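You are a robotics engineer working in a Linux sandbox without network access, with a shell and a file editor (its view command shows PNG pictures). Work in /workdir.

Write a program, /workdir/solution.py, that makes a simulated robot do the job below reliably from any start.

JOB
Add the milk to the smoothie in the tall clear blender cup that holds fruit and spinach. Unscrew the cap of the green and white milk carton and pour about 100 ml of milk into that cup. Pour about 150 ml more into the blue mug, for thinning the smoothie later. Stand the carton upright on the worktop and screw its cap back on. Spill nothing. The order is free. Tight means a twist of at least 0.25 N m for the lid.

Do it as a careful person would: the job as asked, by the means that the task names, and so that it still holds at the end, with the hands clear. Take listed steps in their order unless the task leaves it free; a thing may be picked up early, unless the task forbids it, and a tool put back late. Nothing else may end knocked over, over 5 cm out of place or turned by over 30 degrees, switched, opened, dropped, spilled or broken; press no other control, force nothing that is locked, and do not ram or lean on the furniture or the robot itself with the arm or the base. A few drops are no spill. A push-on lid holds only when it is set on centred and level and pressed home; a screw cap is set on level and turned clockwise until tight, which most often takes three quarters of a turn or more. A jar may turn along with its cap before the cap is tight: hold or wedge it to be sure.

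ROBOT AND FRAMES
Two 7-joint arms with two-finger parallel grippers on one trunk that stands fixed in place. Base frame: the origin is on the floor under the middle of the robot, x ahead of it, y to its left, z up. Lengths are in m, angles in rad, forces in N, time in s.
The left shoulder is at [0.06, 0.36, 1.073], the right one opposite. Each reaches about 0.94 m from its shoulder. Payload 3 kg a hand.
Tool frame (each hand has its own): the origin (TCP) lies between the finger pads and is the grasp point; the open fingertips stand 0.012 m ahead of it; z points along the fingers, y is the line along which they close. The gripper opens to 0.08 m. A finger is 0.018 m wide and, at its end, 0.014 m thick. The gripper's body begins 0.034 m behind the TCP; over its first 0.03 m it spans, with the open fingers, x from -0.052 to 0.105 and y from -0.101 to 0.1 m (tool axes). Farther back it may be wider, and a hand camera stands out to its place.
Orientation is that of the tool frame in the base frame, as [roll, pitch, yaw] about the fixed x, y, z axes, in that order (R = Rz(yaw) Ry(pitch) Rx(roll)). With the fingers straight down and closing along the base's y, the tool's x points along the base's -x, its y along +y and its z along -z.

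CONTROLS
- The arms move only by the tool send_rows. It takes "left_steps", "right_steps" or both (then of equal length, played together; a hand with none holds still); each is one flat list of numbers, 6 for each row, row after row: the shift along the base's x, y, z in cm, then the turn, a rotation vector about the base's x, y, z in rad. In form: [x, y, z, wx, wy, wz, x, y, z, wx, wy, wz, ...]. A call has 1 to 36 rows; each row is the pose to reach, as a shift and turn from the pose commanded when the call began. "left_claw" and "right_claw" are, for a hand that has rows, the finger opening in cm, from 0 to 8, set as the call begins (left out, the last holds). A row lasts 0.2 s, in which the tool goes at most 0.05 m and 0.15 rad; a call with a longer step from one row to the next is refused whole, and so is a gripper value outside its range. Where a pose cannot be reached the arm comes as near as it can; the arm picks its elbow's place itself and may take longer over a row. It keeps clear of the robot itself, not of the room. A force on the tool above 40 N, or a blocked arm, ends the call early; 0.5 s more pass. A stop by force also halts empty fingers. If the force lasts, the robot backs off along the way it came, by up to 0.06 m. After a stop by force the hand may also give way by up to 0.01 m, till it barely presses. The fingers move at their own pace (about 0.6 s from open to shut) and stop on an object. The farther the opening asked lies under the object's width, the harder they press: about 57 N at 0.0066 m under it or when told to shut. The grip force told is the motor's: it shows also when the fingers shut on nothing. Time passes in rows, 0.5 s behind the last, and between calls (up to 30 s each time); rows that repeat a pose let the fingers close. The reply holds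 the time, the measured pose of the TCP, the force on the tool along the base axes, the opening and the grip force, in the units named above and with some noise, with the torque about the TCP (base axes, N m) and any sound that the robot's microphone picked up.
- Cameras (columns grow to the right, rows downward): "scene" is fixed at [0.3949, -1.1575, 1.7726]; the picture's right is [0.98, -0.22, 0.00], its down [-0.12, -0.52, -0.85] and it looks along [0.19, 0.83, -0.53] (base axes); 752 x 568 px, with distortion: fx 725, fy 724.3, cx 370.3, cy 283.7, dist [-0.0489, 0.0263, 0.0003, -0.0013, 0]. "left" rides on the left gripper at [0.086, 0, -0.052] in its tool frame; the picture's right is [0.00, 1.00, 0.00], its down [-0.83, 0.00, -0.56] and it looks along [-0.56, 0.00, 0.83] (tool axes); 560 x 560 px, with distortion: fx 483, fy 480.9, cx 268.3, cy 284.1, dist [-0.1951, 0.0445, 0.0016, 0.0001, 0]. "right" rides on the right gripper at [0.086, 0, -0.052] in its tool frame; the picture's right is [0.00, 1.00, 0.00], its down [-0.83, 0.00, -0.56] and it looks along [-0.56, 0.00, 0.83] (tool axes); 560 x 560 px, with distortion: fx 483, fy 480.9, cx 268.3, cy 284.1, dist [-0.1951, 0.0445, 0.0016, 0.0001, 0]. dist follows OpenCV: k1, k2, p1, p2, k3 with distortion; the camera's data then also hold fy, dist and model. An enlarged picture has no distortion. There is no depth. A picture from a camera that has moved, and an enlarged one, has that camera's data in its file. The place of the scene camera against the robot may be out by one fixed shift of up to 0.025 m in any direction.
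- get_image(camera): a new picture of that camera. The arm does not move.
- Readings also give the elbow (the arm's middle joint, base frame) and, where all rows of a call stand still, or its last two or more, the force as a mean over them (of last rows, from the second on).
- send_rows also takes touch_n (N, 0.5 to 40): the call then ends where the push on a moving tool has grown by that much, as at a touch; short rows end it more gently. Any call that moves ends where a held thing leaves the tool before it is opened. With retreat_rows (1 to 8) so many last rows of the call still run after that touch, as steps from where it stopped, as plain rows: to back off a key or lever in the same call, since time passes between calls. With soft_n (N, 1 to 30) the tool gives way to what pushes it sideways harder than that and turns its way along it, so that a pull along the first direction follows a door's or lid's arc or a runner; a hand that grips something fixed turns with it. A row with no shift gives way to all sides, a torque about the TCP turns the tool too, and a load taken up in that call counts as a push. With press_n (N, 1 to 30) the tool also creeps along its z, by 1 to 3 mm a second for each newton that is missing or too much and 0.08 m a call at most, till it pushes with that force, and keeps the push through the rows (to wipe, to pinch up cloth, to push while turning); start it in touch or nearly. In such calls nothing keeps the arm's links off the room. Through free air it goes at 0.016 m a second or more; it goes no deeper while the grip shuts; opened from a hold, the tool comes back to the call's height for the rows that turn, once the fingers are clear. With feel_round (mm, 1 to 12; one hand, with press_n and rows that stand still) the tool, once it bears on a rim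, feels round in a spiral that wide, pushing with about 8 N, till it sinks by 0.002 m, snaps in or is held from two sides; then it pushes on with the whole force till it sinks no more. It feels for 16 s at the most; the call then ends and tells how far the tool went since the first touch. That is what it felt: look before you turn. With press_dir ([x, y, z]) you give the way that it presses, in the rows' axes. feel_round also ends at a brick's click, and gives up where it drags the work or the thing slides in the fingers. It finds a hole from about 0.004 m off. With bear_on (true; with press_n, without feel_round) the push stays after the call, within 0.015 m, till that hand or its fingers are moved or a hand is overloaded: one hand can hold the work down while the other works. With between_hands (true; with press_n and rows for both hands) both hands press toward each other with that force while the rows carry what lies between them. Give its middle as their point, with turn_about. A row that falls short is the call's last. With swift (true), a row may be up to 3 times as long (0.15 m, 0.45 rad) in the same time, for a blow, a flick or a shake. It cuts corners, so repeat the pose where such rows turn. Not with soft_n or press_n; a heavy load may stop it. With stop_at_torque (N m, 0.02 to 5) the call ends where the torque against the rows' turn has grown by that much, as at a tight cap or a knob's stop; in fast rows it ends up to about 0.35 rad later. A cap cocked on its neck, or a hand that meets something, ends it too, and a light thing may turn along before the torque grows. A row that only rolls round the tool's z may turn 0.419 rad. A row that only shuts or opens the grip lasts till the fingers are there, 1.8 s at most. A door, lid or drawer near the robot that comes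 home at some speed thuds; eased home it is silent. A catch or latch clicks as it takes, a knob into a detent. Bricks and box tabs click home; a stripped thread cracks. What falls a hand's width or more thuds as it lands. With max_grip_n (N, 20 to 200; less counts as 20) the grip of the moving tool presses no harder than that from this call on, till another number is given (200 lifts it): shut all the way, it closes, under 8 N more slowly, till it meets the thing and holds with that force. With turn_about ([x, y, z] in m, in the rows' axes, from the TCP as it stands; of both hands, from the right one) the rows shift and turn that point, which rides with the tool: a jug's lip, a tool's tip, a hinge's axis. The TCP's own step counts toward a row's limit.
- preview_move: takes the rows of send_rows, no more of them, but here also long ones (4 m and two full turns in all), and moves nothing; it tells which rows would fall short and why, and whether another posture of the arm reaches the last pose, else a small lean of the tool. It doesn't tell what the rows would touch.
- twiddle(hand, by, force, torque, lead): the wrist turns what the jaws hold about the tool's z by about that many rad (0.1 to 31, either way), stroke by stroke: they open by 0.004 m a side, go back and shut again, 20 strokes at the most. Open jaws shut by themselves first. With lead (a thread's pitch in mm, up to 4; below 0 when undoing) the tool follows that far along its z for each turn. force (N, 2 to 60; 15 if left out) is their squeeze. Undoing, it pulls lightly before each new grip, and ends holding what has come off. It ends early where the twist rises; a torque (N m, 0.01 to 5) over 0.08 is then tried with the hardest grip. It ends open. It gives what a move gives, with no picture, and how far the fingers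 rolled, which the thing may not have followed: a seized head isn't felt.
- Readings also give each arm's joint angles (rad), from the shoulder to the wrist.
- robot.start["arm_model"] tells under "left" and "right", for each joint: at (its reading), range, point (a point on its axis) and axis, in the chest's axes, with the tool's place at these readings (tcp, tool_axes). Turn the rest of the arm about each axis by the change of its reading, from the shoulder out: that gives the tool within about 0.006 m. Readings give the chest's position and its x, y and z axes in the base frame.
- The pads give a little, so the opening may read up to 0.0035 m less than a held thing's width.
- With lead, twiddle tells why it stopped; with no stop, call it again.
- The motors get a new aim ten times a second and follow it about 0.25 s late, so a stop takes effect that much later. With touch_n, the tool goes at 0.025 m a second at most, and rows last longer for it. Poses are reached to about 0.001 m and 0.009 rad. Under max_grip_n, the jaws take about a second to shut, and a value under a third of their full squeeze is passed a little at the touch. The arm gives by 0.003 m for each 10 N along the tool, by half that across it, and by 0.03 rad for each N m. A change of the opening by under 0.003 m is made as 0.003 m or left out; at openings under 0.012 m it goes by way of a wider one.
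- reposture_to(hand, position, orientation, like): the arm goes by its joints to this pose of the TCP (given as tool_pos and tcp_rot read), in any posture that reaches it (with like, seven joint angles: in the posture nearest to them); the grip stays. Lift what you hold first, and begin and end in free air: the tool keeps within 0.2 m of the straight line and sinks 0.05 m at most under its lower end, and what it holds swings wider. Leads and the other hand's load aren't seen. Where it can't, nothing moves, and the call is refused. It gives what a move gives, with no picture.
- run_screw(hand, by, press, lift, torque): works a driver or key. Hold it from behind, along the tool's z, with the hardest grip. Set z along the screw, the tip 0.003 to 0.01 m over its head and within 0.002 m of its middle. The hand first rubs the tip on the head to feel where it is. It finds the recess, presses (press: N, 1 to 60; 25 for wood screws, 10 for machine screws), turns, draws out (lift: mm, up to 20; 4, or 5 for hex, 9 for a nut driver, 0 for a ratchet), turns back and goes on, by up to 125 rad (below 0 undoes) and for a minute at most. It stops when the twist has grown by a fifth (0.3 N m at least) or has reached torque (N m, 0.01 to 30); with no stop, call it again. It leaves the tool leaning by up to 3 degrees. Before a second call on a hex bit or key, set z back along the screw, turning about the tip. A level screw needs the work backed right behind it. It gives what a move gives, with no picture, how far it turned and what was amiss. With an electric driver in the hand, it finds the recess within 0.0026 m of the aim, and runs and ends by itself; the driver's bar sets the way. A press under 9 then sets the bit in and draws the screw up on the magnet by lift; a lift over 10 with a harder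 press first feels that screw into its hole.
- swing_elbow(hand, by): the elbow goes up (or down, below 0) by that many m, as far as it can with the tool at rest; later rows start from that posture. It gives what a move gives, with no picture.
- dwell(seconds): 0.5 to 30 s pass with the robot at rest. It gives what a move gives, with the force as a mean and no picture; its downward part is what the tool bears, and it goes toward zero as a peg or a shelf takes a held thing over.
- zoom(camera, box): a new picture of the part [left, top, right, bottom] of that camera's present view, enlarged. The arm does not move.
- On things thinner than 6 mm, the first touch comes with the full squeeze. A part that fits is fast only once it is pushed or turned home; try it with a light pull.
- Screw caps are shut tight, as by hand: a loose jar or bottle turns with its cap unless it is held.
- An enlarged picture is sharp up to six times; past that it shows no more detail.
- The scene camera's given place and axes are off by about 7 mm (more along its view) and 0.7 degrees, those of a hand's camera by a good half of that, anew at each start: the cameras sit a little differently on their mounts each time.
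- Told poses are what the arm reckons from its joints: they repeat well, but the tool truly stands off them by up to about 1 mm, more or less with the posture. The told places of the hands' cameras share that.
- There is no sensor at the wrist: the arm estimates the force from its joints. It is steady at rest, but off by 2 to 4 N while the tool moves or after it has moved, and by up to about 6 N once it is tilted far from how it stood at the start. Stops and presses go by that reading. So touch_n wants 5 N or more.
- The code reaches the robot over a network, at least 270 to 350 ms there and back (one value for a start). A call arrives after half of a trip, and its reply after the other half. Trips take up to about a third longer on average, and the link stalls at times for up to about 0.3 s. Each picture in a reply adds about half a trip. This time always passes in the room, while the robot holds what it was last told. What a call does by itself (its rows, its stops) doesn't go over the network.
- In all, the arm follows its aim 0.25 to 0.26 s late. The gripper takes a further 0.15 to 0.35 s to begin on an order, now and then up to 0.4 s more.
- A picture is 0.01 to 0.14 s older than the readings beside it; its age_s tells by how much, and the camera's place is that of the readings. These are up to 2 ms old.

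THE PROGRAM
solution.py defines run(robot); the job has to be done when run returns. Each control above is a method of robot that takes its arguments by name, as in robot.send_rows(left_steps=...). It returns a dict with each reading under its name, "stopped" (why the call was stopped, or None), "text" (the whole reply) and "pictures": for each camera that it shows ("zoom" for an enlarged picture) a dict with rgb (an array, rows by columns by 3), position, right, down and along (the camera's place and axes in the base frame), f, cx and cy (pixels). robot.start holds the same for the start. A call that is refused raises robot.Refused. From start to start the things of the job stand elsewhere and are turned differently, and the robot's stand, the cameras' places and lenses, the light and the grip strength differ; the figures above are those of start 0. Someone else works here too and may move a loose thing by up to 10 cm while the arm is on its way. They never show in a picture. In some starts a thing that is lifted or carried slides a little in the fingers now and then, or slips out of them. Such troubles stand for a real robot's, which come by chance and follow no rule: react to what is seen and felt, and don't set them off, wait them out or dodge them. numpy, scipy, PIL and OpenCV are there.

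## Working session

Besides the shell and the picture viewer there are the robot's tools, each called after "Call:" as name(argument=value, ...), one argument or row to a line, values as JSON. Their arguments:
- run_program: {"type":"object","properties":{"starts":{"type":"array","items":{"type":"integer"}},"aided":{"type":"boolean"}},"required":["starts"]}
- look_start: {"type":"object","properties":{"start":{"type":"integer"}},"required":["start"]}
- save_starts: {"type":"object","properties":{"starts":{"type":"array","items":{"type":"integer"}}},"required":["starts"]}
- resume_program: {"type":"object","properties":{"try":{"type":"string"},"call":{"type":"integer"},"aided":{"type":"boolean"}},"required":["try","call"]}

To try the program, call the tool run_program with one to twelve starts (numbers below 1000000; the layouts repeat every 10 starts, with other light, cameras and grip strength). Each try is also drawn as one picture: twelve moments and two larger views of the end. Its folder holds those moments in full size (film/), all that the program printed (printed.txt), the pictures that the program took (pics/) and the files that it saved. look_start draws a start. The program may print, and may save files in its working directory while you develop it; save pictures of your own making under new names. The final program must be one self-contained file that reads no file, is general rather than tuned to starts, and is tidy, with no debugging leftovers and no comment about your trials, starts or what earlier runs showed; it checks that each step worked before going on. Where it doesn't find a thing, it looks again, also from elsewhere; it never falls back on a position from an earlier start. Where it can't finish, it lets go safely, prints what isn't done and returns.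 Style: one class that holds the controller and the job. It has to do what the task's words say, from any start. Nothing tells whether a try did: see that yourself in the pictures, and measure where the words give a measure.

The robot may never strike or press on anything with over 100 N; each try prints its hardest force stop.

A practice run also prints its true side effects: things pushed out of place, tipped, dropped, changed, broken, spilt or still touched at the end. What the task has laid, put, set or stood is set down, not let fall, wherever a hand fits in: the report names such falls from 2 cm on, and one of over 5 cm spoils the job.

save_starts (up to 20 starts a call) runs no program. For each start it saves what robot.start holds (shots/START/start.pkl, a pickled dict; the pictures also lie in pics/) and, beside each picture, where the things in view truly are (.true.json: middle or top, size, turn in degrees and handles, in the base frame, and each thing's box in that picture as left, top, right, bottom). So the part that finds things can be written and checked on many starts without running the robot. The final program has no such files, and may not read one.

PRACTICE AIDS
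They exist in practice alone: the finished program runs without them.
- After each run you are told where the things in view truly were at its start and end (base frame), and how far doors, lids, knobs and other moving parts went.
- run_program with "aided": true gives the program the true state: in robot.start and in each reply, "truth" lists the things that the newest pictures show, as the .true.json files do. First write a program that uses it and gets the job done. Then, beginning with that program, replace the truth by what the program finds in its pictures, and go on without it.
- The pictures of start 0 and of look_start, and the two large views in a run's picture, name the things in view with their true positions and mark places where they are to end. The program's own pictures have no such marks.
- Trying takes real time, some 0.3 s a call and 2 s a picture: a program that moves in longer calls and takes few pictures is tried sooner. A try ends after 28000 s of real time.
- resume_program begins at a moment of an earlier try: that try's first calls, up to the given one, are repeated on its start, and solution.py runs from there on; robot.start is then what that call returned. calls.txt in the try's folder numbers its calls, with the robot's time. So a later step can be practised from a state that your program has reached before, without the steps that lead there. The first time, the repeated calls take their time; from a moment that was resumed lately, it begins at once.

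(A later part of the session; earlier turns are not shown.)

```bash
cd /workdir; sed -n 420,880p dev/job.py
```

```text
    scores = cv2.filter2D(green, -1, kernel.astype(np.float32), borderType=cv2.BORDER_CONSTANT)
    return grid.reshape(-1, 3)[np.argmax(scores), :2] if scores.max() > 0.7 else None


def find_lying_cap(pic, guess):
    """The middle of the cap on the worktop and whether its dark hollow faces up; or None."""
    pose = at(guess, TABLE + CAP_HALF), pointing_down(0)
    off = fit_cap(pic, pose, lying=True)
    if off is None:
        return None
    top = placed(pose, off[:3]) + CAP_HALF * UP
    rings = top + unit(np.radians(np.arange(0, 360, 6.0))) * np.array([0.012, 0.009, 0.007, 0.005])[:, None, None]
    light = sample(pic, channels(pic)[1], rings, 0)
    return top[:2], np.percentile(light[1:], 25) < 0.7 * np.median(light[0])


def mug_blue(pic):
    r, g, b = channels(pic)
    return ramp((b - np.maximum(0.93 * r, 0.95 * g)) / (b + 12), 0.04, 0.2)


def mug_scores(pic, grid):
    """How well a blue wall under a pale opening fits at each place."""
    blue = mug_blue(pic)
    wall = facing_wall(pic, grid, MUG_R, np.linspace(TABLE + 0.02, MUG_RIM - 0.006, 4), np.linspace(-1.0, 1.0, 5))
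    opening = (grid * [1, 1, 0] + MUG_RIM * UP)[:, None] + unit(np.linspace(0, 2 * np.pi, 12, endpoint=False)) * 0.033
    return sample(pic, blue, wall, 0).mean((-1, -2)) - 1.5 * sample(pic, blue, opening, 0.3).mean(-1)


def share(pic, layer, grid, radius, heights, spread):
    """The mean of a layer over the facing side of an upright cylinder at each place."""
    return sample(pic, layer, facing_wall(pic, grid, radius, np.add(TABLE, heights), spread), 0).mean((-1, -2))


def cup_scores(pic, grid):
    """How well dark leaves over orange fruit, in a narrow column seen from above, fit at each place."""
    r, g, b = channels(pic)
    leaf = ramp((g - 0.5 * r - 0.5 * b) / (g + 12), 0.06, 0.2) * ramp((g - r) / (g + 12), -0.12, 0.0)
    fruit = ramp((r - b) / (r + 12), 0.4, 0.55)
    low = grid, 0.022, [0.012, 0.022], np.linspace(-1.2, 1.2, 5)
    leaves = share(pic, leaf, grid, 0.026, [0.068, 0.08, 0.092], np.linspace(-1.1, 1.1, 5))
    crown = share(pic, leaf, grid, 0.02, [0.1], np.linspace(0, 2 * np.pi, 8, endpoint=False))
    beside = share(pic, leaf, grid, 0.043, [0.06, 0.075, 0.09], [-1.6, 1.6])
    return np.maximum(0.5 * (leaves + crown - share(pic, leaf, *low)) - beside, 0) * (0.5 + share(pic, fruit, *low))


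def cup_side_scores(pic, grid):
    """How well a column of leaves over fruit that ends at the cup's floor, seen from the side, fits at each place."""
    r, g, b = channels(pic)
    leaf = ramp((g - r) / (g + 12), -0.14, -0.02) * ramp((g - b) / (g + 12), 0.05, 0.15)
    fruit = ramp((r - b) / (r + 12), 0.4, 0.55)
    return 0.5 * (share(pic, leaf, grid, 0.033, [0.068, 0.078, 0.088], np.linspace(-1.4, 1.4, 9))
                  - share(pic, leaf, grid, 0.042, [0.06, 0.075, 0.09], [-1.6, 1.6])
                  + share(pic, fruit, grid, 0.022, [0.011, 0.015, 0.019], np.linspace(-1.2, 1.2, 9))
                  - share(pic, fruit, grid, 0.03, [0.001, 0.005, 0.008], np.linspace(-0.8, 0.8, 9)))


def spot_vessel(pic, name, centre, half, step):
    """The rough place of the "cup" or the "mug" in a picture, or None."""
    grid = plane(centre, half, step, TABLE).reshape(-1, 3)
    from_side = pic["along"][2] > -0.5
    scores = (mug_scores if name == "mug" else cup_side_scores if from_side else cup_scores)(pic, grid)
    return grid[np.argmax(scores), :2] if scores.max() > 0.42 else None


def find_rim(pic, name, guess):
    """The middle of a vessel's rim in an enlarged picture from above, or None."""
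    r, g, b = channels(pic, 1.0)
    warm, light = np.log((r + 8) / (b + 8)), np.log(r + g + b + 30)

    def white_to_blue(centre, spokes, radii):
        inner, outer = (sample(pic, warm, centre + spokes * (radii + extra)) for extra in (-0.0007, 0.0007))
        return inner - outer

    def dark_line(centre, spokes, radii):
        inner, line, outer = (sample(pic, light, centre + spokes * (radii + extra)) for extra in (-0.002, 0, 0.002))
        return np.minimum(inner, outer) - line

    if name == "mug":
        rim = fit_circle(white_to_blue, guess, MUG_RIM, [MUG_GLAZE_R], 0.016, 0.1)
    else:
        rim = fit_circle(dark_line, guess, CUP_RIM, [CUP_RIM_R], 0.016, 0.06)
    return rim[0] if rim is not None and len(rim[1]) >= 30 else None


def handle_heading(pic, xy):
    """The side of the mug on which its handle stands out."""
    headings = np.radians(np.arange(0, 360, 5.0))
    loop = np.array([[0.047, 0.081], [0.058, 0.08], [0.068, 0.071], [0.072, 0.057], [0.068, 0.042], [0.056, 0.028]])
    points = at(xy, TABLE) + unit(headings)[:, None] * loop[:, :1] + loop[:, 1:] * UP
    circle = at(xy, 0) + unit(headings) * (MUG_R + 0.002)
    body = cv2.convexHull(np.float32(project(pic, np.r_[circle + TABLE * UP, circle + MUG_RIM * UP])))
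    clear = np.array([[cv2.pointPolygonTest(body, (float(u), float(v)), False) < 0 for u, v in row]
                      for row in project(pic, points)])
    score = ((sample(pic, mug_blue(pic), points, 0.4) - 0.4) * clear).sum(1)
    return headings[np.argmax(gaussian_filter1d(score, 1.5, mode="wrap"))]


def cup_level(pic, xy):
    """The milk's height in the cup: how far up the near wall has one hue, with no fruit or leaf showing."""
    heights = np.arange(0.004, 0.09, 0.0005)
    wall = facing_wall(pic, at(xy, 0), np.interp(heights, *CUP_WALL), TABLE + heights, np.linspace(-0.89, 0.67, 57))
    r, g = (sample(pic, layer, wall, 0) + 5 for layer in channels(pic)[:2])
    hue = cv2.GaussianBlur(np.log(r / g), (0, 0), 1.0)
    coloured = np.percentile(abs(hue - np.percentile(hue[2:14], 30)), 88, axis=1)
    return heights[np.argmin(np.cumsum(np.clip(coloured - 0.07, -0.03, 0.03)))]


def mug_level(pic, xy):
    """The milk's height in the mug, from the step in brightness on the far wall; None if that is unclear."""
    heights = np.arange(0.002, 0.08, 0.0004)
    wall = facing_wall(pic, at(xy, 0), MUG_INNER_R, TABLE + heights, np.pi + np.linspace(-0.7, 0.7, 57))
    rays = pic["position"] - wall
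    at_rim = wall + rays * (MUG_RIM - wall[..., 2:]) / rays[..., 2:]
    light = sample(pic, np.log(channels(pic, 1.0)[2] + 10), wall)
    light[np.linalg.norm(at_rim[..., :2] - xy, axis=-1) > MUG_INNER_R - 0.002] = np.nan
    steps = np.clip(np.nan_to_num(light[:-6] - light[6:]), -0.1, 0.15).mean(1)
    steps = np.pad(steps - uniform_filter1d(steps, 31), 3)
    level = heights[np.argmax(steps)]
    return level if steps.max() > 0.05 or level < 0.009 else None


# ---------------------------------------------------------------------------------------------- the job

class MilkJob:
    """The controller of both arms, and the job's steps. A step that cannot be done raises RuntimeError."""

    def __init__(self, robot):
        self.robot = robot
        self.readings = dict(robot.start)
        self.hand_points = lattice(HAND_BOXES)
        self.shoulder, self.camera, self.mount_error = {}, {}, {}
        for hand in ("left", "right"):
            self.shoulder[hand] = np.add(robot.start["chest position"], robot.start["arm_model"][hand]["point"][1])
            (p, axes), pic = self.pose(hand), robot.start["pictures"][hand]
            self.camera[hand] = (pic["position"] - p) @ axes, axes.T @ camera_axes(pic)
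            self.mount_error[hand] = np.zeros(6)
        self.place = {}
        self.edge = self.handle = self.carton_yaw = None
        self.spot = self.spot_yaw = None
        self.grip_pose = self.grip_view = self.load = self.lip = None
        self.has_cap = self.cap_rest = None
        self.neck_error = np.zeros(2)
        self.closed = True
        self.served = dict.fromkeys(AMOUNTS, 0.0)
        self.milk = self.gains = self.poured = self.weights = None

    # ------------------------------------------------------------------------------------------ motion

    def call(self, control, **arguments):
        reply = getattr(self.robot, control)(**arguments)
        self.readings.update(reply)
        return reply

    def pose(self, hand):
        axes = Rotation.from_euler("xyz", self.readings[hand + "_tcp_rot"]).as_matrix()
        return np.array(self.readings[hand + "_tool_pos"]), axes

    def send(self, hand, poses, **options):
        """Plays poses as the rows of one call; tells whether they ran to their end."""
        start, axes = self.pose(hand)
        rows = np.ravel([np.r_[100 * (p - start), turn_between(axes, r)] for p, r in poses])
        stop = self.call("send_rows", **{hand + "_steps": rows.tolist()}, **options)["stopped"]
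        if stop and "left the tool" in stop and self.has_cap == hand:
            self.has_cap = None
            reached = np.argmin([pose_gap(self.pose(hand), pose) for pose in poses])
            return self.send(hand, poses[reached:], **options)
        return not stop

    def glide(self, hand, *waypoints, step=0.035, swing=0.11, **options):
        """Goes through waypoints, easing in and out, at about `step` (m) or `swing` (rad) a row."""
        poses = [self.pose(hand), *waypoints]
        lengths = [max(np.linalg.norm(b[0] - a[0]) / step, np.linalg.norm(turn_between(a[1], b[1])) / swing, 1e-3)
                   for a, b in zip(poses, poses[1:])]
        marks = np.r_[0, np.cumsum(lengths)]
        calls = int(marks[-1] / 28) + 1
        rows = int(np.ceil(1.25 * marks[-1] / calls))
        u = np.arange(1, rows + 1) / rows
        eased = 0.5 * u + 0.5 * u * u * (3 - 2 * u)
        return all(self.send(hand, between(poses, marks, (k + eased) * marks[-1] / calls), **options)
                   for k in range(calls))

    def travel(self, hand, *waypoints, **options):
        """Glides through free air and makes sure that the hand has arrived."""
        goal = waypoints[-1]
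        for route in (waypoints, [goal]):
            if not self.glide(hand, *route, **options):
                raise RuntimeError(f"the {hand} hand was stopped on its way: {self.readings['stopped']}")
            miss = pose_gap(self.pose(hand), goal)
            if miss < 0.004:
                return
        if miss > 0.012:
            raise RuntimeError(f"the {hand} hand does not reach its goal")

    def set_claw(self, hand, opening):
        self.send(hand, [self.pose(hand)], **{hand + "_claw": 100 * opening})

    def holds(self, hand, width, tolerance):
        """Whether the fingers press on something of about this width."""
        return abs(self.readings[hand + "_width"] - width) < tolerance and self.readings[hand + "_grip_force"] > 8

    def stretch(self, hand, pose):
        """The distance from the shoulder to the wrist that a pose asks for."""
        along = pose[1][:, 2]
        d = pose[0] - WRIST_BACK * along - self.shoulder[hand]
        return float(np.hypot(d @ along, np.linalg.norm(np.cross(d, along)) - WRIST_OUT))

    def heading(self, hand, xy):
        return float(np.arctan2(xy[1] - self.shoulder[hand][1], xy[0] - self.shoulder[hand][0]))

    def over(self, hand, point, standoff, yaw, lean_toward=None):
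        """A pose that points down at a point, leaning outward no more than the arm's reach asks."""
        toward = self.heading(hand, point) if lean_toward is None else lean_toward
        for lean in np.radians(np.arange(0, 39, 3)):
            pose = backed((point, turn(unit(toward - QUARTER) * lean) @ pointing_down(yaw)), standoff)
            if self.stretch(hand, pose) <= REACH:
                break
        return pose

    def looking_at(self, hand, point, azimuth, elevation, distance):
        """The pose from which a hand's camera looks at a point, with the fingers above its line of sight."""
        along = -np.cos(elevation) * unit(azimuth) - np.sin(elevation) * UP
        right = unit(azimuth - QUARTER)
        offset, mount = self.camera[hand]
        axes = Rotation.from_matrix(np.c_[right, np.cross(along, right), along] @ mount.T).as_matrix()
        return point - distance * along - axes @ offset, axes

    # ----------------------------------------------------------------------------------------- looking

    def picture(self, hand, corrected=True):
        pic = dict(self.call("get_image", camera=hand)["pictures"][hand], tool=self.pose(hand)[1])
        return remounted(pic, self.mount_error[hand]) if corrected else pic

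    def enlargement(self, hand, pic, point, half):
        """A new, enlarged picture of what lies within `half` (m) of a point in the present view `pic`."""
        size = half * pic["f"] / np.linalg.norm(point - pic["position"])
        middle = np.clip(project(pic, point), size, np.array(pic["rgb"].shape[1::-1]) - 1 - size)
        box = [int(v) for v in np.r_[middle - size, middle + size]]
        zoom = self.call("zoom", camera=hand, box=box)["pictures"]["zoom"]
        return remounted(dict(zoom, tool=self.pose(hand)[1]), self.mount_error[hand])

    def go_to_lookout(self, hand, number=0):
        y, yaw = LOOKOUTS[hand][number]
        p, axes = self.pose(hand)
        lookout = np.array([0.39, y, TABLE + 0.53]), turn(unit(yaw - QUARTER) * 0.1) @ pointing_down(yaw)
        self.travel(hand, (at(p, max(p[2], NECK_TOP + 0.05)), axes), lookout, step=0.039, swing=0.118)

    def scan(self, hand, names):
        """Notes the places of those of the things that a hand's camera sees from a lookout; returns the others."""
        pic, missing = self.picture(hand), []
        centre = (0.72, pic["position"][1] + 0.5 * pic["along"][1])
        self.edge = self.edge or find_edge(pic)
        for name in names:
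            if name == "carton":
                score, xy, yaw = square_top(pic, centre, 0.36)
                xy, self.carton_yaw = (xy, yaw) if score > 0.35 else (None, self.carton_yaw)
            elif name == "cap":
                xy = spot_cap(pic, centre, 0.36)
            else:
                xy = spot_vessel(pic, name, centre, 0.39, 0.006)
            if xy is None:
                missing.append(name)
                continue
            self.place[name] = xy
            if name == "mug":
                self.handle = handle_heading(pic, xy)
        return missing

    def search(self, names, hands):
        """Looks for things from one lookout after another."""
        for number in range(3):
            for hand in hands:
                self.go_to_lookout(hand, number)
                names = self.scan(hand, names)
                if number:
                    self.go_to_lookout(hand)
                if not names:
                    return
        raise RuntimeError("not found: the " + " and the ".join(names))

    def glance(self, hand):
        """Measures the carton anew from where a hand is; returns how far off it stood, or infinity if unseen."""
        found = find_carton(self.picture(hand), self.place["carton"])
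        if found is None:
            return np.inf
        moved = gap(found[0], self.place["carton"])
        self.place["carton"], self.carton_yaw = found[:2]
        return moved

    def sight_carton(self, hand):
        """Measures the carton, and the camera's error on its mount, in three views; ends right over the cap."""
        aside = QUARTER if hand == "right" else -QUARTER
        for _ in range(3):
            yaw, views = self.heading(hand, self.place["carton"]), []
            for extra, standoff in ((aside, 0.1), (0.0, 0.1), (0.0, 0.048)):
                yaw = nearest_face(self.carton_yaw, yaw)
                collar = at(self.place["carton"], COLLAR_Z)
                self.travel(hand, self.over(hand, collar, standoff, yaw + extra), swing=0.118)
                pic = self.picture(hand, corrected=False)
                found = find_carton(pic, collar)
                if found is None:
                    return False
                self.place["carton"], self.carton_yaw = found[:2]
                if gap(found[0], collar) > 0.025:
                    break
                views.append((pic, found[2]))
            else:
                error, xy, misfit = fit_mount(views)
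                if misfit < 0.0005 and np.linalg.norm(error[:3]) < 0.02:
                    self.mount_error[hand], self.place["carton"] = error, xy
                    return True
        return False

    # ---------------------------------------------------------------------------------------- planning

    def obstacles(self):
        mug = self.place["mug"]
        cap = [(self.place["cap"], CAP_R, TABLE + 2 * CAP_HALF)] if "cap" in self.place else []
        return [(mug, MUG_R, MUG_RIM), (mug + 0.058 * unit(self.handle)[:2], 0.02, MUG_RIM - 0.008),
                (self.place["cup"], CUP_R, CUP_RIM), *cap]

    def carton_points(self, xy, yaw):
        side = (-CARTON_HALF, CARTON_HALF)
        return placed((at(xy, 0), turn(UP * yaw)), lattice([(side, side, (TABLE, CARTON_TOP))], 0.01))

    def side_pose(self, xy, yaw, standoff=0.0):
        return backed((at(xy, SIDE_GRIP), pointing_level(yaw)), 0.005 + standoff)

    def choose_spot(self, yaws):
        """Picks a free place on the worktop where the right hand can hold the carton and the left turn its cap."""
        front = min(self.place[name][0] for name in ("carton", "mug", "cup")) - 0.04
        front = front if self.edge is None else min(self.edge, front)
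        obstacles, choices = self.obstacles(), []
        for x in np.arange(front + 0.045, self.place["cup"][0] - 0.16, 0.01):
            for y in np.arange(-0.24, 0.2, 0.01):
                room = min(gap((x, y), xy) - radius for xy, radius, _ in obstacles) - np.sqrt(2) * CARTON_HALF
                stretch = max(self.stretch(hand, (at((x, y), z), pointing_down(0)))
                              for hand, z in (("left", CAP_GRIP + 0.012), ("right", TOP_GRIP)))
                cost = (gap((x, y), (0.57, 0.0)) + 2 * max(0, 0.06 - room) + 1.5 * max(0, front + 0.07 - x)
                        + 3 * max(0, stretch - 0.67))
                if room > 0.01 and stretch < REACH + 0.008:
                    choices += [(cost + 0.5 * abs(yaw - QUARTER), x, y, yaw) for yaw in yaws]
        for _, x, y, yaw in sorted(choices):
            way_in = [self.side_pose((x, y), yaw, standoff) for standoff in np.linspace(0, 0.2, 6)]
            if all(lift_needed(placed(pose, self.hand_points), obstacles, 0.012) == 0 for pose in way_in):
                self.spot, self.spot_yaw = np.array([x, y]), yaw
                return
        raise RuntimeError("there is no free place for the carton within both hands' reach")

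    def pour_path(self, name, yaw):
        """The right hand's way from the standing carton to the vessel, and its poses by tilt over the vessel."""
        tilts, poses = np.radians(np.arange(48, 106, 3.0)), []
        for tilt in tilts:
            aside = np.interp(np.degrees(tilt), [63, 78], [0.021, 0.002])
            lip = at(self.place[name], RIM[name] + 0.03) - 0.012 * unit(yaw - QUARTER) - aside * unit(yaw)
            axes = pointing_level(yaw, tilt)
            poses.append((lip - axes @ self.lip, axes))
        poses = raised_clear(poses, self.load, self.obstacles(), slope=1.5)
        way = between([shifted(self.grip_pose, CARRY_HEIGHT * UP), poses[0]], [0, 1], np.linspace(0, 1, 16))
        return raised_clear(way, self.load, self.obstacles()), tilts, poses

    def choose_pour(self, name):
        """Picks the direction in which the fingers point while pouring, and a watching pose clear of that pour."""
        def pour_cost(yaw):
            way, _, poses = self.pour_path(name, yaw)
            stretch = max(self.stretch("right", pose) for pose in way + poses)
            return 0.02 * abs(yaw - 1.45) + poses[11][0][2] + 5 * max(0, stretch - REACH + 0.01)

        yaw = min(np.radians(np.arange(55, 111, 9.0)), key=pour_cost)
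        way, _, poses = self.pour_path(name, yaw)
        swept = cKDTree(np.concatenate([placed(pose, self.load) for pose in way[::2] + poses[::3]]))
        aim, elevation, distance, best = (TABLE + 0.09, 0.33, 0.3, 0.35) if name == "cup" else (TABLE + 0.06, 1.0, 0.38, 0)

        def view(azimuth):
            return self.looking_at("left", at(self.place[name], aim), azimuth, elevation, distance)

        def view_cost(azimuth):
            points = placed(view(azimuth), self.hand_points)
            room = swept.query(points, distance_upper_bound=0.04)[0].min()
            sight = at(self.place[name], TABLE + 0.01) + np.linspace(0.15, 1, 18)[:, None] * (
                view(azimuth)[0] - at(self.place[name], TABLE + 0.01))
            hidden = name == "cup" and lift_needed(sight, self.obstacles()[:2], 0.025) > 0.01
            return (0.02 * abs(azimuth - yaw - best) + 3 * max(0, 0.04 - room) + 0.03 * hidden
                    + 5 * max(0, self.stretch("left", view(azimuth)) - REACH + 0.01)
                    + max(0, points[:, 1].max() - self.shoulder["left"][1] - 0.22))

        return yaw, view(min(np.radians(np.arange(15, 136, 10.0)), key=view_cost))

    # -------------------------------------------------------------------------------------- the carton

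    def holds_carton(self):
        return self.holds("right", 2 * CARTON_HALF - 0.002, 0.005)

    def grip_carton(self):
        """Shuts the right hand and notes how its camera sees the carton's print; tells whether it holds."""
        self.set_claw("right", 0)
        self.grip_view = self.picture("right")
        return self.holds_carton()

    def carry(self, *waypoints, **options):
        """Glides with the carton; tells whether it arrived, and sits in the hand as it did when it was gripped."""
        return (self.glide("right", *waypoints, **options) and self.holds_carton()
                and same_view(self.grip_view, self.picture("right"), (0.29, 0.5, 0.71, 0.94)))

    def lower_carton(self, height):
        """Lowers the upright carton till the worktop bears it; returns by how much the TCP stays above `height`."""
        p, axes = self.pose("right")
        self.glide("right", (at(p, height - 0.003), axes), step=0.0025, touch_n=9)
        return self.pose("right")[0][2] - height

    def carry_by_top(self, aside=False):
        """Takes the carton by its top to the work spot or aside, label to the right; tells whether it arrived."""
        if not self.sight_carton("right"):
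            return False
        xy, looking = self.place["carton"], self.pose("right")[1][:, 1]
        yaw = nearest_face(self.carton_yaw, np.arctan2(looking[1], looking[0]) - QUARTER)
        grasp = self.over("right", at(xy, TOP_GRIP), 0, yaw, lean_toward=yaw)
        self.travel("right", backed(grasp, 0.055))
        arrived = (self.glance("right") < 0.004 and self.glide("right", grasp, step=0.005, touch_n=9)
                   and self.grip_carton())
        if arrived:
            self.scan("left", ["mug", "cup"])
            self.choose_spot(np.radians([90, 70, 50]))
            grasp, stand = self.pose("right"), np.array([self.spot[0], ASIDE_Y]) if aside else self.spot
            swing = turn(UP * (self.spot_yaw - QUARTER * shows_flap(self.grip_view, xy, yaw) - yaw))
            goal = at(stand, 0) + swing @ (grasp[0] - at(xy, 0)), swing @ grasp[1]
            ends = [shifted(pose, CARRY_HEIGHT * UP) for pose in (grasp, goal)]
            load = (self.carton_points(xy, yaw) - grasp[0]) @ grasp[1]
            way = raised_clear(between(ends, [0, 1], np.linspace(0, 1, 20)), load, self.obstacles())
            arrived = self.carry(way[0], step=0.008) and self.carry(*way, ends[1], step=0.025, swing=0.09)
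            if self.holds_carton():
                self.lower_carton(grasp[0][2])
            if arrived:
                self.place["carton"], self.carton_yaw = stand, self.spot_yaw
        self.set_claw("right", 0.08)
        self.travel("right", backed(self.pose("right"), 0.07))
        return arrived

    def side_route(self):
        """The right hand's way from over the work spot to beside it."""
        turning = at(self.spot, TABLE + 0.3) - 0.22 * unit(self.spot_yaw), pointing_down(self.spot_yaw)
        return [turning, shifted(self.side_pose(self.spot, self.spot_yaw, 0.135), 0.035 * UP),
                self.side_pose(self.spot, self.spot_yaw, 0.085)]

    def on_spot(self):
        askew = abs(nearest_face(self.carton_yaw, self.spot_yaw) - self.spot_yaw)
        return gap(self.place["carton"], self.spot) < 0.02 and askew < 0.2

    def close_from_side(self):
        """Closes the right hand on the carton while the left camera watches; tells whether it holds."""
        xy, yaw = self.place["carton"], nearest_face(self.carton_yaw, self.spot_yaw)
        self.travel("right", self.side_pose(xy, yaw, 0.055), step=0.015)
        if self.glance("left") > 0.003 or not self.glide("right", self.side_pose(xy, yaw), step=0.005, touch_n=9):
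            return False
        if not self.grip_carton() or self.glance("left") > 0.008:
            return False
        self.note_grip()
        return True

    def note_grip(self):
        """Notes how the standing carton sits in the right hand."""
```

```bash
cd /workdir; sed -n 880,1340p dev/job.py
```

```text
        """Notes how the standing carton sits in the right hand."""
        self.grip_pose = p, axes = self.pose("right")
        xy = self.place["carton"]
        self.load = np.r_[self.hand_points, (self.carton_points(xy, self.carton_yaw) - p) @ axes]
        self.lip = (at(xy, NECK_TOP) - p) @ axes - [0, NECK_R, 0]

    def release_carton(self):
        self.grip_pose = None
        self.set_claw("right", 0.08)
        p, axes = backed(self.pose("right"), 0.085)
        self.travel("right", (p, axes), step=0.015)

    def hold_from_side(self):
        """Takes the carton from the side where it stands, if that is the work spot; tells whether it holds."""
        for _ in range(2):
            seen = self.look_at_neck() < np.inf if self.mount_error["left"].any() else self.sight_carton("left")
            if not (seen and self.on_spot()):
                break
            if self.close_from_side():
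                return True
            self.set_claw("right", 0.08)
            self.travel("right", self.side_route()[-1], step=0.015)
        self.withdraw()
        return False

    def withdraw(self):
        """Takes the open right hand from beside the carton up into free air, and the left to its lookout."""
        self.go_to_lookout("left")
        p, axes = self.pose("right")
        self.travel("right", (p + 0.04 * UP - 0.05 * axes[:, 2], axes), self.side_route()[0], swing=0.118)

    def take_carton(self):
        """Brings the carton to the work spot and holds it there from the side."""
        for number in range(6):
            self.go_to_lookout("left")
            self.search(["carton"], ("right", "left"))
            if (number == 0 and self.spot is not None and self.on_spot()) or self.carry_by_top():
                self.set_claw("right", 0.08)
                self.travel("right", *self.side_route(), swing=0.118)
                if self.hold_from_side():
                    return
        raise RuntimeError("the carton could not be taken")

    def stand_carton(self, way, steady):
        """Brings the carton back along the way of a pour and stands it; takes it afresh if it slid or slipped."""
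        start, upright = over_spot = shifted(self.grip_pose, CARRY_HEIGHT * UP)
        for rise in (0.0, LONGEST_SLIDE) if steady else (LONGEST_SLIDE,):
            here = self.pose("right")
            if self.holds_carton() and pose_gap(here, (at(start, here[0][2]), upright)) > 0.006:
                reached = np.argmin([pose_gap(here, pose) for pose in way])
                back = [shifted(pose, rise * UP) for pose in way[reached::-1] + [over_spot]]
                steady = self.carry(*back, step=0.02, swing=0.06) and steady
        if self.holds_carton():
            early = self.lower_carton(self.grip_pose[0][2])
            if self.look_at_neck() < 0.003 and early < 0.002 and steady:
                return
            self.release_carton()
            if self.hold_from_side():
                return
        else:
            self.release_carton()
            self.withdraw()
        self.take_carton()

    # ----------------------------------------------------------------------------------------- the cap

    def holds_cap(self, hand="left"):
        return self.holds(hand, 2 * CAP_R - 0.0005, 0.003)

    def cap_pose(self, rise=0.0):
        """The pose in which the left hand grips the closed cap, or a pose right above it."""
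        return at(self.place["carton"] + self.neck_error, CAP_GRIP + rise), pointing_down(self.spot_yaw - QUARTER)

    def hover(self):
        """Takes the left hand to where it sees the neck, and what it holds, from above."""
        yaw = self.spot_yaw - QUARTER
        self.move_watcher(self.over("left", at(self.place["carton"], COLLAR_Z) + 0.004 * unit(yaw), 0.075, yaw))
        if abs(self.readings["left_joint angles"][2]) > 0.6:
            self.call("swing_elbow", hand="left", by=0.1)

    def look_at_neck(self):
        self.hover()
        return self.glance("left")

    def held_cap(self):
        """How the cap sits in the hovering hand: a shift and a turn (tool axes), or None if that is unclear."""
        pic, seat = self.picture("left"), backed(self.pose("left"), -0.008)
        return fit_cap(self.enlargement("left", pic, seat[0], 0.026), seat)

    def unscrew(self):
        """Works till the neck is bare; notes how the cap sits in the hand, and where it has left the neck."""
        for _ in range(4):
            self.travel("left", self.cap_pose(0.022), left_claw=4.5)
            if not self.glide("left", self.cap_pose(), step=0.005, touch_n=9):
                raise RuntimeError("the fingers do not get round the cap")
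            self.set_claw("left", 0)
            bare = self.readings["left_width"] < 2 * CAP_R - 0.0035
            if self.holds_cap():
                self.closed = False
                self.call("twiddle", hand="left", by=-12, force=40, torque=1.5, lead=-3)
            if self.holds_cap():
                self.has_cap = "left"
            else:
                self.set_claw("left", 0.045)
            came_off = self.pose("left")
            self.travel("left", backed(came_off, 0.03), step=0.008)
            if self.look_at_neck() < 0.004 and self.has_cap:
                self.neck_error, self.cap_rest = came_off[0][:2] - self.place["carton"], self.held_cap()
            if bare or self.has_cap:
                return
        raise RuntimeError("the cap does not come off")

    def set_cap_on(self):
        """Sets the held cap level on the neck, allowing for how it has slid, and grips it centred; tells success."""
        seen = self.held_cap()
        slid = np.zeros(4) if seen is None or self.cap_rest is None else (seen - self.cap_rest) * [1, 0, 1, 1]
        astray = np.linalg.norm(slid[:3]) > 0.002 or abs(slid[3]) > 0.08
        p, axes = self.cap_pose(0.013)
        if astray:
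            middle = p + axes @ (0.008 * UP)
            axes = axes @ turn([0, -slid[3], 0])
            p = middle - axes @ (0.008 * UP + slid[:3])
        self.travel("left", (p + 0.015 * UP, axes), (p, axes), step=0.008)
        if not self.holds_cap():
            return False
        self.send("left", [self.pose("left")] * 6, press_n=8, feel_round=4)
        if astray:
            self.set_claw("left", 0.045)
            self.travel("left", self.cap_pose(0.003), step=0.004)
            self.set_claw("left", 0)
            self.send("left", [self.pose("left")] * 6, press_n=6)
        return self.holds_cap()

    def screw_on(self):
        for _ in range(4):
            if not self.holds_cap():
                self.fetch_cap()
            if self.grip_pose is None:
                self.take_carton()
            if self.look_at_neck() == np.inf or not self.set_cap_on():
                continue
            stop = str(self.call("twiddle", hand="left", by=12, force=40, torque=CAP_TORQUE, lead=3)["stopped"])
            self.travel("left", backed(self.pose("left"), 0.03), step=0.01)
            if self.holds("left", 2 * CAP_HALF, 0.004):  # it has tipped over between the fingers
                self.put_cap_down()
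                continue
            self.has_cap = None
            self.travel("left", self.cap_pose(0.03), swing=0.118)
            tight = "twist" in stop or "too hard" in stop
            self.closed = tight and cap_misfit(self.picture("left"), self.place["carton"]) < 0.0016
            if self.closed:
                return
            self.unscrew()
        raise RuntimeError("the cap does not go on tight")

    # -------------------------------------------------------------------------- the cap on the worktop

    def standing_things(self):
        """What a hand that works down at the worktop has to keep clear of."""
        return self.obstacles()[:3] + [(self.place["carton"], np.sqrt(2) * CARTON_HALF, NECK_TOP)]

    def move_clear(self, hand, pose):
        """Takes a hand to a pose, rising over the carton and the vessels on the way."""
        line = between([self.pose(hand), pose], [0, 1], np.linspace(0, 1, 20))
        self.travel(hand, *raised_clear(line, self.hand_points, self.standing_things(), slope=2), pose)

    def cap_grasp(self, hand, xy, lean, rooms=(0.025, 0.015, 0.007)):
        """A pose with room about it, leaning outward by so much, that grips a cap on the worktop; or None."""
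        heading = self.heading(hand, xy)
        for room, extra in itertools.product(rooms, sorted(np.linspace(-1.8, 1.8, 13), key=abs)):
            axes = turn(unit(heading + extra - QUARTER) * lean) @ pointing_down(heading + extra)
            pose = backed((at(xy, TABLE + CAP_HALF + 0.01 * lean), axes), 0.008)
            wrist = backed(pose, WRIST_BACK)[0] - WRIST_OUT * unit(heading)
            free = lift_needed(placed(pose, self.hand_points) + room * UP, self.standing_things(), room) == 0
            if free and self.stretch(hand, pose) < REACH and gap(wrist, self.place["carton"]) > 0.2:
                return pose
        return None

    def pick_up_cap(self, hands):
        """Finds the cap and picks it up; returns the hand, its lean and whether the cap lay upside down."""
        self.search(["cap"], hands)
        for lean, hand in itertools.product((0.0, 0.2, 0.36), hands):
            grasp = self.cap_grasp(hand, self.place["cap"], lean)
            if grasp:
                break
        else:
            raise RuntimeError("the cap has fallen where neither hand can take it")
        self.set_claw(hand, 0.045)
        self.move_clear(hand, backed(grasp, 0.06))
        zoom = self.enlargement(hand, self.picture(hand), at(self.place["cap"], TABLE + CAP_HALF), 0.036)
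        found = find_lying_cap(zoom, self.place["cap"])
        if found is not None:
            grasp = shifted(grasp, at(found[0] - self.place.pop("cap"), 0))
            self.travel(hand, backed(grasp, 0.025))
            self.glide(hand, grasp, step=0.005, touch_n=9)
            self.set_claw(hand, 0)
            self.has_cap = hand if self.holds_cap(hand) else None
            self.travel(hand, backed(grasp, 0.05), step=0.012)
        return hand, lean, found is not None and found[1]

    def put_cap_down(self, lean=0.0, next_hand="left"):
        """Lays the held cap on a free part of the worktop from which `next_hand` can take it."""
        hand, places = self.has_cap, plane(self.spot + [0, 0.15], 0.24, 0.03, 0).reshape(-1, 3)[:, :2]
        places = places[(places[:, 0] > self.spot[0] - 0.02) & (places[:, 0] < self.place["cup"][0] - 0.13)]
        for xy in sorted(places, key=lambda xy: gap(xy, self.spot + [0.04, 0])):
            grasp = self.cap_grasp(hand, xy, lean, rooms=[0.025])
            if grasp and self.cap_grasp(next_hand, xy, 0.0, rooms=[0.025]):
                self.move_clear(hand, backed(grasp, 0.025))
                self.glide(hand, grasp, step=0.005, touch_n=7)
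                self.has_cap, self.place["cap"] = None, xy
                self.set_claw(hand, 0.045)
                self.move_clear(hand, (at(grasp[0], NECK_TOP + 0.03), grasp[1]))
                return
        raise RuntimeError("there is no free place to lay the cap down")

    def pass_cap(self):
        """Passes the cap from the right hand to the left, fingertips to fingertips, which turns it over."""
        middle, slope = np.array([0.55, 0.0, TABLE + 0.42]), turn([0.5, 0, 0])
        giving = backed((middle, slope @ pointing_level(QUARTER, QUARTER)), 0.008)
        taking = backed((middle, slope @ pointing_level(-QUARTER)), 0.008)
        route = (middle - [0, 0.18, 0], pointing_down(QUARTER)), backed((middle, pointing_level(QUARTER)), 0.1)
        self.go_to_lookout("left")
        self.go_to_lookout("right")
        self.travel("right", *route, giving)
        self.travel("left", backed(taking, 0.05), left_claw=4.5)
        if self.has_cap and self.glide("left", taking, step=0.005, touch_n=9):
            self.set_claw("left", 0)
        if self.holds_cap("left"):
            self.has_cap = "left"
        self.set_claw("right" if self.has_cap == "left" else "left", 0.045)
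        self.travel("left", backed(taking, 0.05), step=0.012)
        self.go_to_lookout("left")
        self.travel("right", *route[::-1])
        self.go_to_lookout("right")

    def stand_aside(self):
        """Stands the carton out of the way of both hands."""
        self.free_right_hand()
        for _ in range(4):
            self.go_to_lookout("left")
            self.search(["carton"], ("right", "left"))
            if self.place["carton"][1] < ASIDE_Y + 0.05 or self.carry_by_top(aside=True):
                break
        self.go_to_lookout("right")

    def fetch_cap(self):
        """Brings the cap from the worktop into the left hand, top up. One that lies upside down is the right's."""
        self.stand_aside()
        hands = "left", "right"
        for _ in range(6):
            hand, lean, upside_down = self.pick_up_cap(hands)
            hands = ("right", "left") if upside_down else ("left", "right")
            ready = self.has_cap == hands[0] and not lean
            if ready and upside_down:
                self.pass_cap()
            if ready and self.has_cap == "left":
                return
            if self.has_cap:
                self.put_cap_down(lean, hands[0])
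            self.go_to_lookout(hand)
        raise RuntimeError("the cap could not be brought back to the carton")

    # ----------------------------------------------------------------------------------------- pouring

    def move_watcher(self, pose):
        """Takes the left hand to a pose by a way that passes over everything on the worktop."""
        def lifted(p, axes):
            rise = max(0.0, NECK_TOP + 0.055 - p[2])
            return p + rise * (UP - 0.6 * unit(self.heading("left", p))), axes

        self.travel("left", lifted(*self.pose("left")), lifted(*pose), pose)

    def measure_vessel(self, name):
        """Measures a vessel from where the left hand is; returns how far off it stood, or infinity if unseen."""
        pic = self.picture("left")
        rough = spot_vessel(pic, name, self.place[name], 0.14, 0.004)
        if rough is None:
            return np.inf
        zoom = self.enlargement("left", pic, at(rough, RIM[name] - 0.02), 0.08)
        rim = find_rim(zoom, name, rough)
        xy = rough if rim is None else rim
        moved, self.place[name] = gap(xy, self.place[name]), xy
        if name == "mug":
            self.handle = handle_heading(pic, xy)
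        return moved

    def drift(self, name):
        """How far a vessel now stands from its noted place, as the watching camera sees it."""
        if name == "mug":
            return self.measure_vessel("mug")
        rough = spot_vessel(self.picture("left"), "cup", self.place["cup"], 0.1, 0.003)
        return np.inf if rough is None else gap(rough, self.place["cup"])

    def watch(self, name):
        """Finds a vessel and takes the left camera to where it sees the milk rise; returns the pour's direction."""
        for _ in range(4):
            moved = 0.0
            if name == "cup":
                xy = self.place["cup"]
                self.move_watcher(self.looking_at("left", at(xy, CUP_RIM - 0.02), self.heading("left", xy) + np.pi, 0.72, 0.35))
                moved = self.measure_vessel("cup")
            if moved < np.inf:
                yaw, view = self.choose_pour(name)
                self.move_watcher(view)
                moved = self.drift(name)
            if moved < 0.015:
                return yaw
            if moved == np.inf:
                self.search([name], ("left",))
        raise RuntimeError(f"the {name} does not stay in view")

    def roll(self):
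        """The right hand's roll about its fingers, from the pose in which it holds a thing upright."""
        axes = self.pose("right")[1]
        return float(np.arctan2(axes[2, 1], -axes[2, 0]))

    def start_guesses(self, name):
        """Lays out weighted guesses of the milk in the carton and of how readily it flows, for a new pour."""
        usual, spread = (740, 150) if self.milk is None else (self.weights @ self.milk, 15)
        grids = np.meshgrid(np.arange(max(usual - 240, 100), usual + 241, 3.0), np.geomspace(0.75, 1.33, 5))
        self.milk, self.gains = (grid.ravel() for grid in grids)
        self.poured = np.full_like(self.milk, self.served[name])
        self.weights = np.exp(-0.5 * (np.log(self.gains) / 0.12) ** 2)
        self.reweigh(name, (self.milk - usual) / spread)

    def reweigh(self, name, misses):
        """Lowers the weight of each guess by its miss (in standard deviations), allowing for stray readings."""
        self.weights = self.weights * (1 + misses ** 2 / 6) ** -3.5
        self.weights /= self.weights.sum()
        self.served[name] = float(self.weights @ self.poured)

    def tip(self, name, path, rolls):
        """Rolls the carton over a vessel and books what flows out; returns the pause before the rows, or None."""
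        start, then = self.roll(), self.readings["t"]
        ran = self.send("right", between(path[1], path[0], rolls))
        pause = max(0.0, self.readings["t"] - then - 0.5 + ARM_LAG - ROW_TIME * len(rolls))
        rolls = rolls + (self.roll() - rolls[-1]) * np.arange(1, len(rolls) + 1) / len(rolls)
        left = drained(self.milk, self.gains, tilt_course(start, pause, rolls))
        self.milk, self.poured = left, self.poured + self.milk - left
        self.served[name] = float(self.weights @ self.poured)
        return pause if ran and self.holds_carton() else None

    def read_level(self, name, pic):
        """Favours the guesses that agree with the level of the milk in a picture of a vessel."""
        level = (cup_level if name == "cup" else mug_level)(pic, self.place[name])
        if level is not None:
            levels, amounts = SCALES[name]
            seen = np.interp(level, levels, amounts)
            self.reweigh(name, (np.clip(self.poured, amounts[0], amounts[-1]) - seen) / (4 + 0.04 * seen))

    def next_rolls(self, name, path, pause):
        """Plans the next call of a pour: its rolls, and whether it ends by tipping back with the amount reached."""
        roll, likely = self.roll(), self.weights > 1e-3 * self.weights.max()
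        milk, gains, weights = self.milk[likely], self.gains[likely], self.weights[likely] / self.weights[likely].sum()

        def outcome(*calls):
            starts = [roll] + [rolls[-1] for rolls in calls]
            course = np.concatenate([tilt_course(start, pause, rolls) for start, rolls in zip(starts, calls)])
            return self.served[name] + weights @ (milk - drained(milk, gains, course))

        def too_fast(goal):
            return weights @ (gains * outflow(milk - kept_volume(goal)) > POUR_RATE) > 0.15

        goal = roll
        while goal < path[0][-1] and not too_fast(goal + 0.002):
            goal += 0.002
        onward = np.linspace(roll, goal, 2 + int((goal - roll) / 0.02))[1:]
        back = -np.radians([3, 7, 11])
        if outcome(onward, goal + back) < AMOUNTS[name]:
            return onward, False
        stays = np.r_[roll, onward, np.full(10, goal)]
        endings = [np.r_[stays[1:n + 1], stays[n] + back] for n in range(len(stays))]
        return min(endings, key=lambda rolls: abs(outcome(rolls) - AMOUNTS[name])), True

    def meter(self, name, path):
        """Pours into a vessel till it holds its amount, by a model of the flow that each picture corrects."""
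        view, xy = self.picture("left"), self.place[name]
        window = (at(xy, TABLE + 0.05), 0.062) if name == "cup" else (at(xy, TABLE + 0.07), 0.052)
        self.start_guesses(name)
        pause, before = 1.2, self.enlargement("left", view, *window)
        for _ in range(60):
            rolls, ending = self.next_rolls(name, path, min(pause, 1.6))
            pause = self.tip(name, path, rolls)
            if pause is None:
                return
            zoom = self.enlargement("left", view, *window)
            if not same_view(before, zoom, (0.21, 0.14, 0.86, 0.86)):  # the vessel has been moved
                return
            before = zoom
            self.read_level(name, zoom)
            if ending and self.served[name] > AMOUNTS[name] - 8:
                return

    def serve(self, name):
        for _ in range(6):
            if self.grip_pose is None:
                self.take_carton()
            way, *path = self.pour_path(name, self.watch(name))
            steady = self.carry(way[0], step=0.008) and self.carry(*way, path[1][0], step=0.02, swing=0.06)
            if steady and self.drift(name) < 0.015:
                self.meter(name, path)
                tipping_back = between(path[1], path[0], np.linspace(self.roll(), path[0][0], 8))
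                steady = self.holds_carton() and self.carry(*tipping_back, swing=0.09)
            self.stand_carton(way, steady)
            if self.served[name] > AMOUNTS[name] - 12:
                return
        raise RuntimeError(f"the pour into the {name} could not be finished")

    # ----------------------------------------------------------------------------------- the whole job

    def open_carton(self):
        self.search(["mug", "cup"], ("left", "right"))
        self.take_carton()
        self.unscrew()

    def free_right_hand(self):
        """Stands the carton if it is still held, lets go of it and takes the right hand clear."""
        if self.holds("right", 0.06, 0.02):
            p = self.pose("right")[0]
            if self.grip_pose is None:
                self.lower_carton(TOP_GRIP)
            elif p[2] > SIDE_GRIP + 0.01:
                self.glide("right", (p, self.grip_pose[1]), shifted(self.grip_pose, CARRY_HEIGHT * UP), step=0.02)
                self.lower_carton(SIDE_GRIP)
            self.release_carton()
        if self.pose("right")[0][2] < CARTON_TOP - 0.04:
            self.withdraw()
        self.go_to_lookout("right")

    def free_left_hand(self):
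        """Lays the cap down if it is still held, and takes the left hand clear."""
        if self.has_cap:
            self.put_cap_down()
        self.set_claw("left", 0.08)
        self.go_to_lookout("left")

    def attempt(self, step, *arguments):
        """Runs a step; says why if it cannot be done, and tells whether it was."""
        try:
            step(*arguments)
            return True
        except Exception as trouble:  # whatever went wrong, the hands still have to let go safely
            print(f"Stopped: {trouble}.")
            return False

    def run(self):
        if self.attempt(self.open_carton):
            for name in AMOUNTS:
                self.attempt(self.serve, name)
            self.attempt(self.screw_on)
        self.attempt(self.free_right_hand)
        self.attempt(self.free_left_hand)
        for name, amount in AMOUNTS.items():
            verdict = "Done" if abs(self.served[name] - amount) < 0.2 * amount else "Not done"
            print(f"{verdict}: about {self.served[name]:.0f} ml of {amount} ml of milk went into the {name}.")
        print("The carton is closed." if self.closed else "Not done: the carton's cap is not screwed on.")


def run(robot):
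    warnings.filterwarnings("ignore", message="Gimbal lock")
    MilkJob(robot).run()
```

```bash
cd /workdir; cp solution.py dev/stub_011.py; cp dev/job.py solution.py; cp dev/job.py dev/job_v4.py; python3 -c "import solution; print('ok')"
```

```text
ok
```

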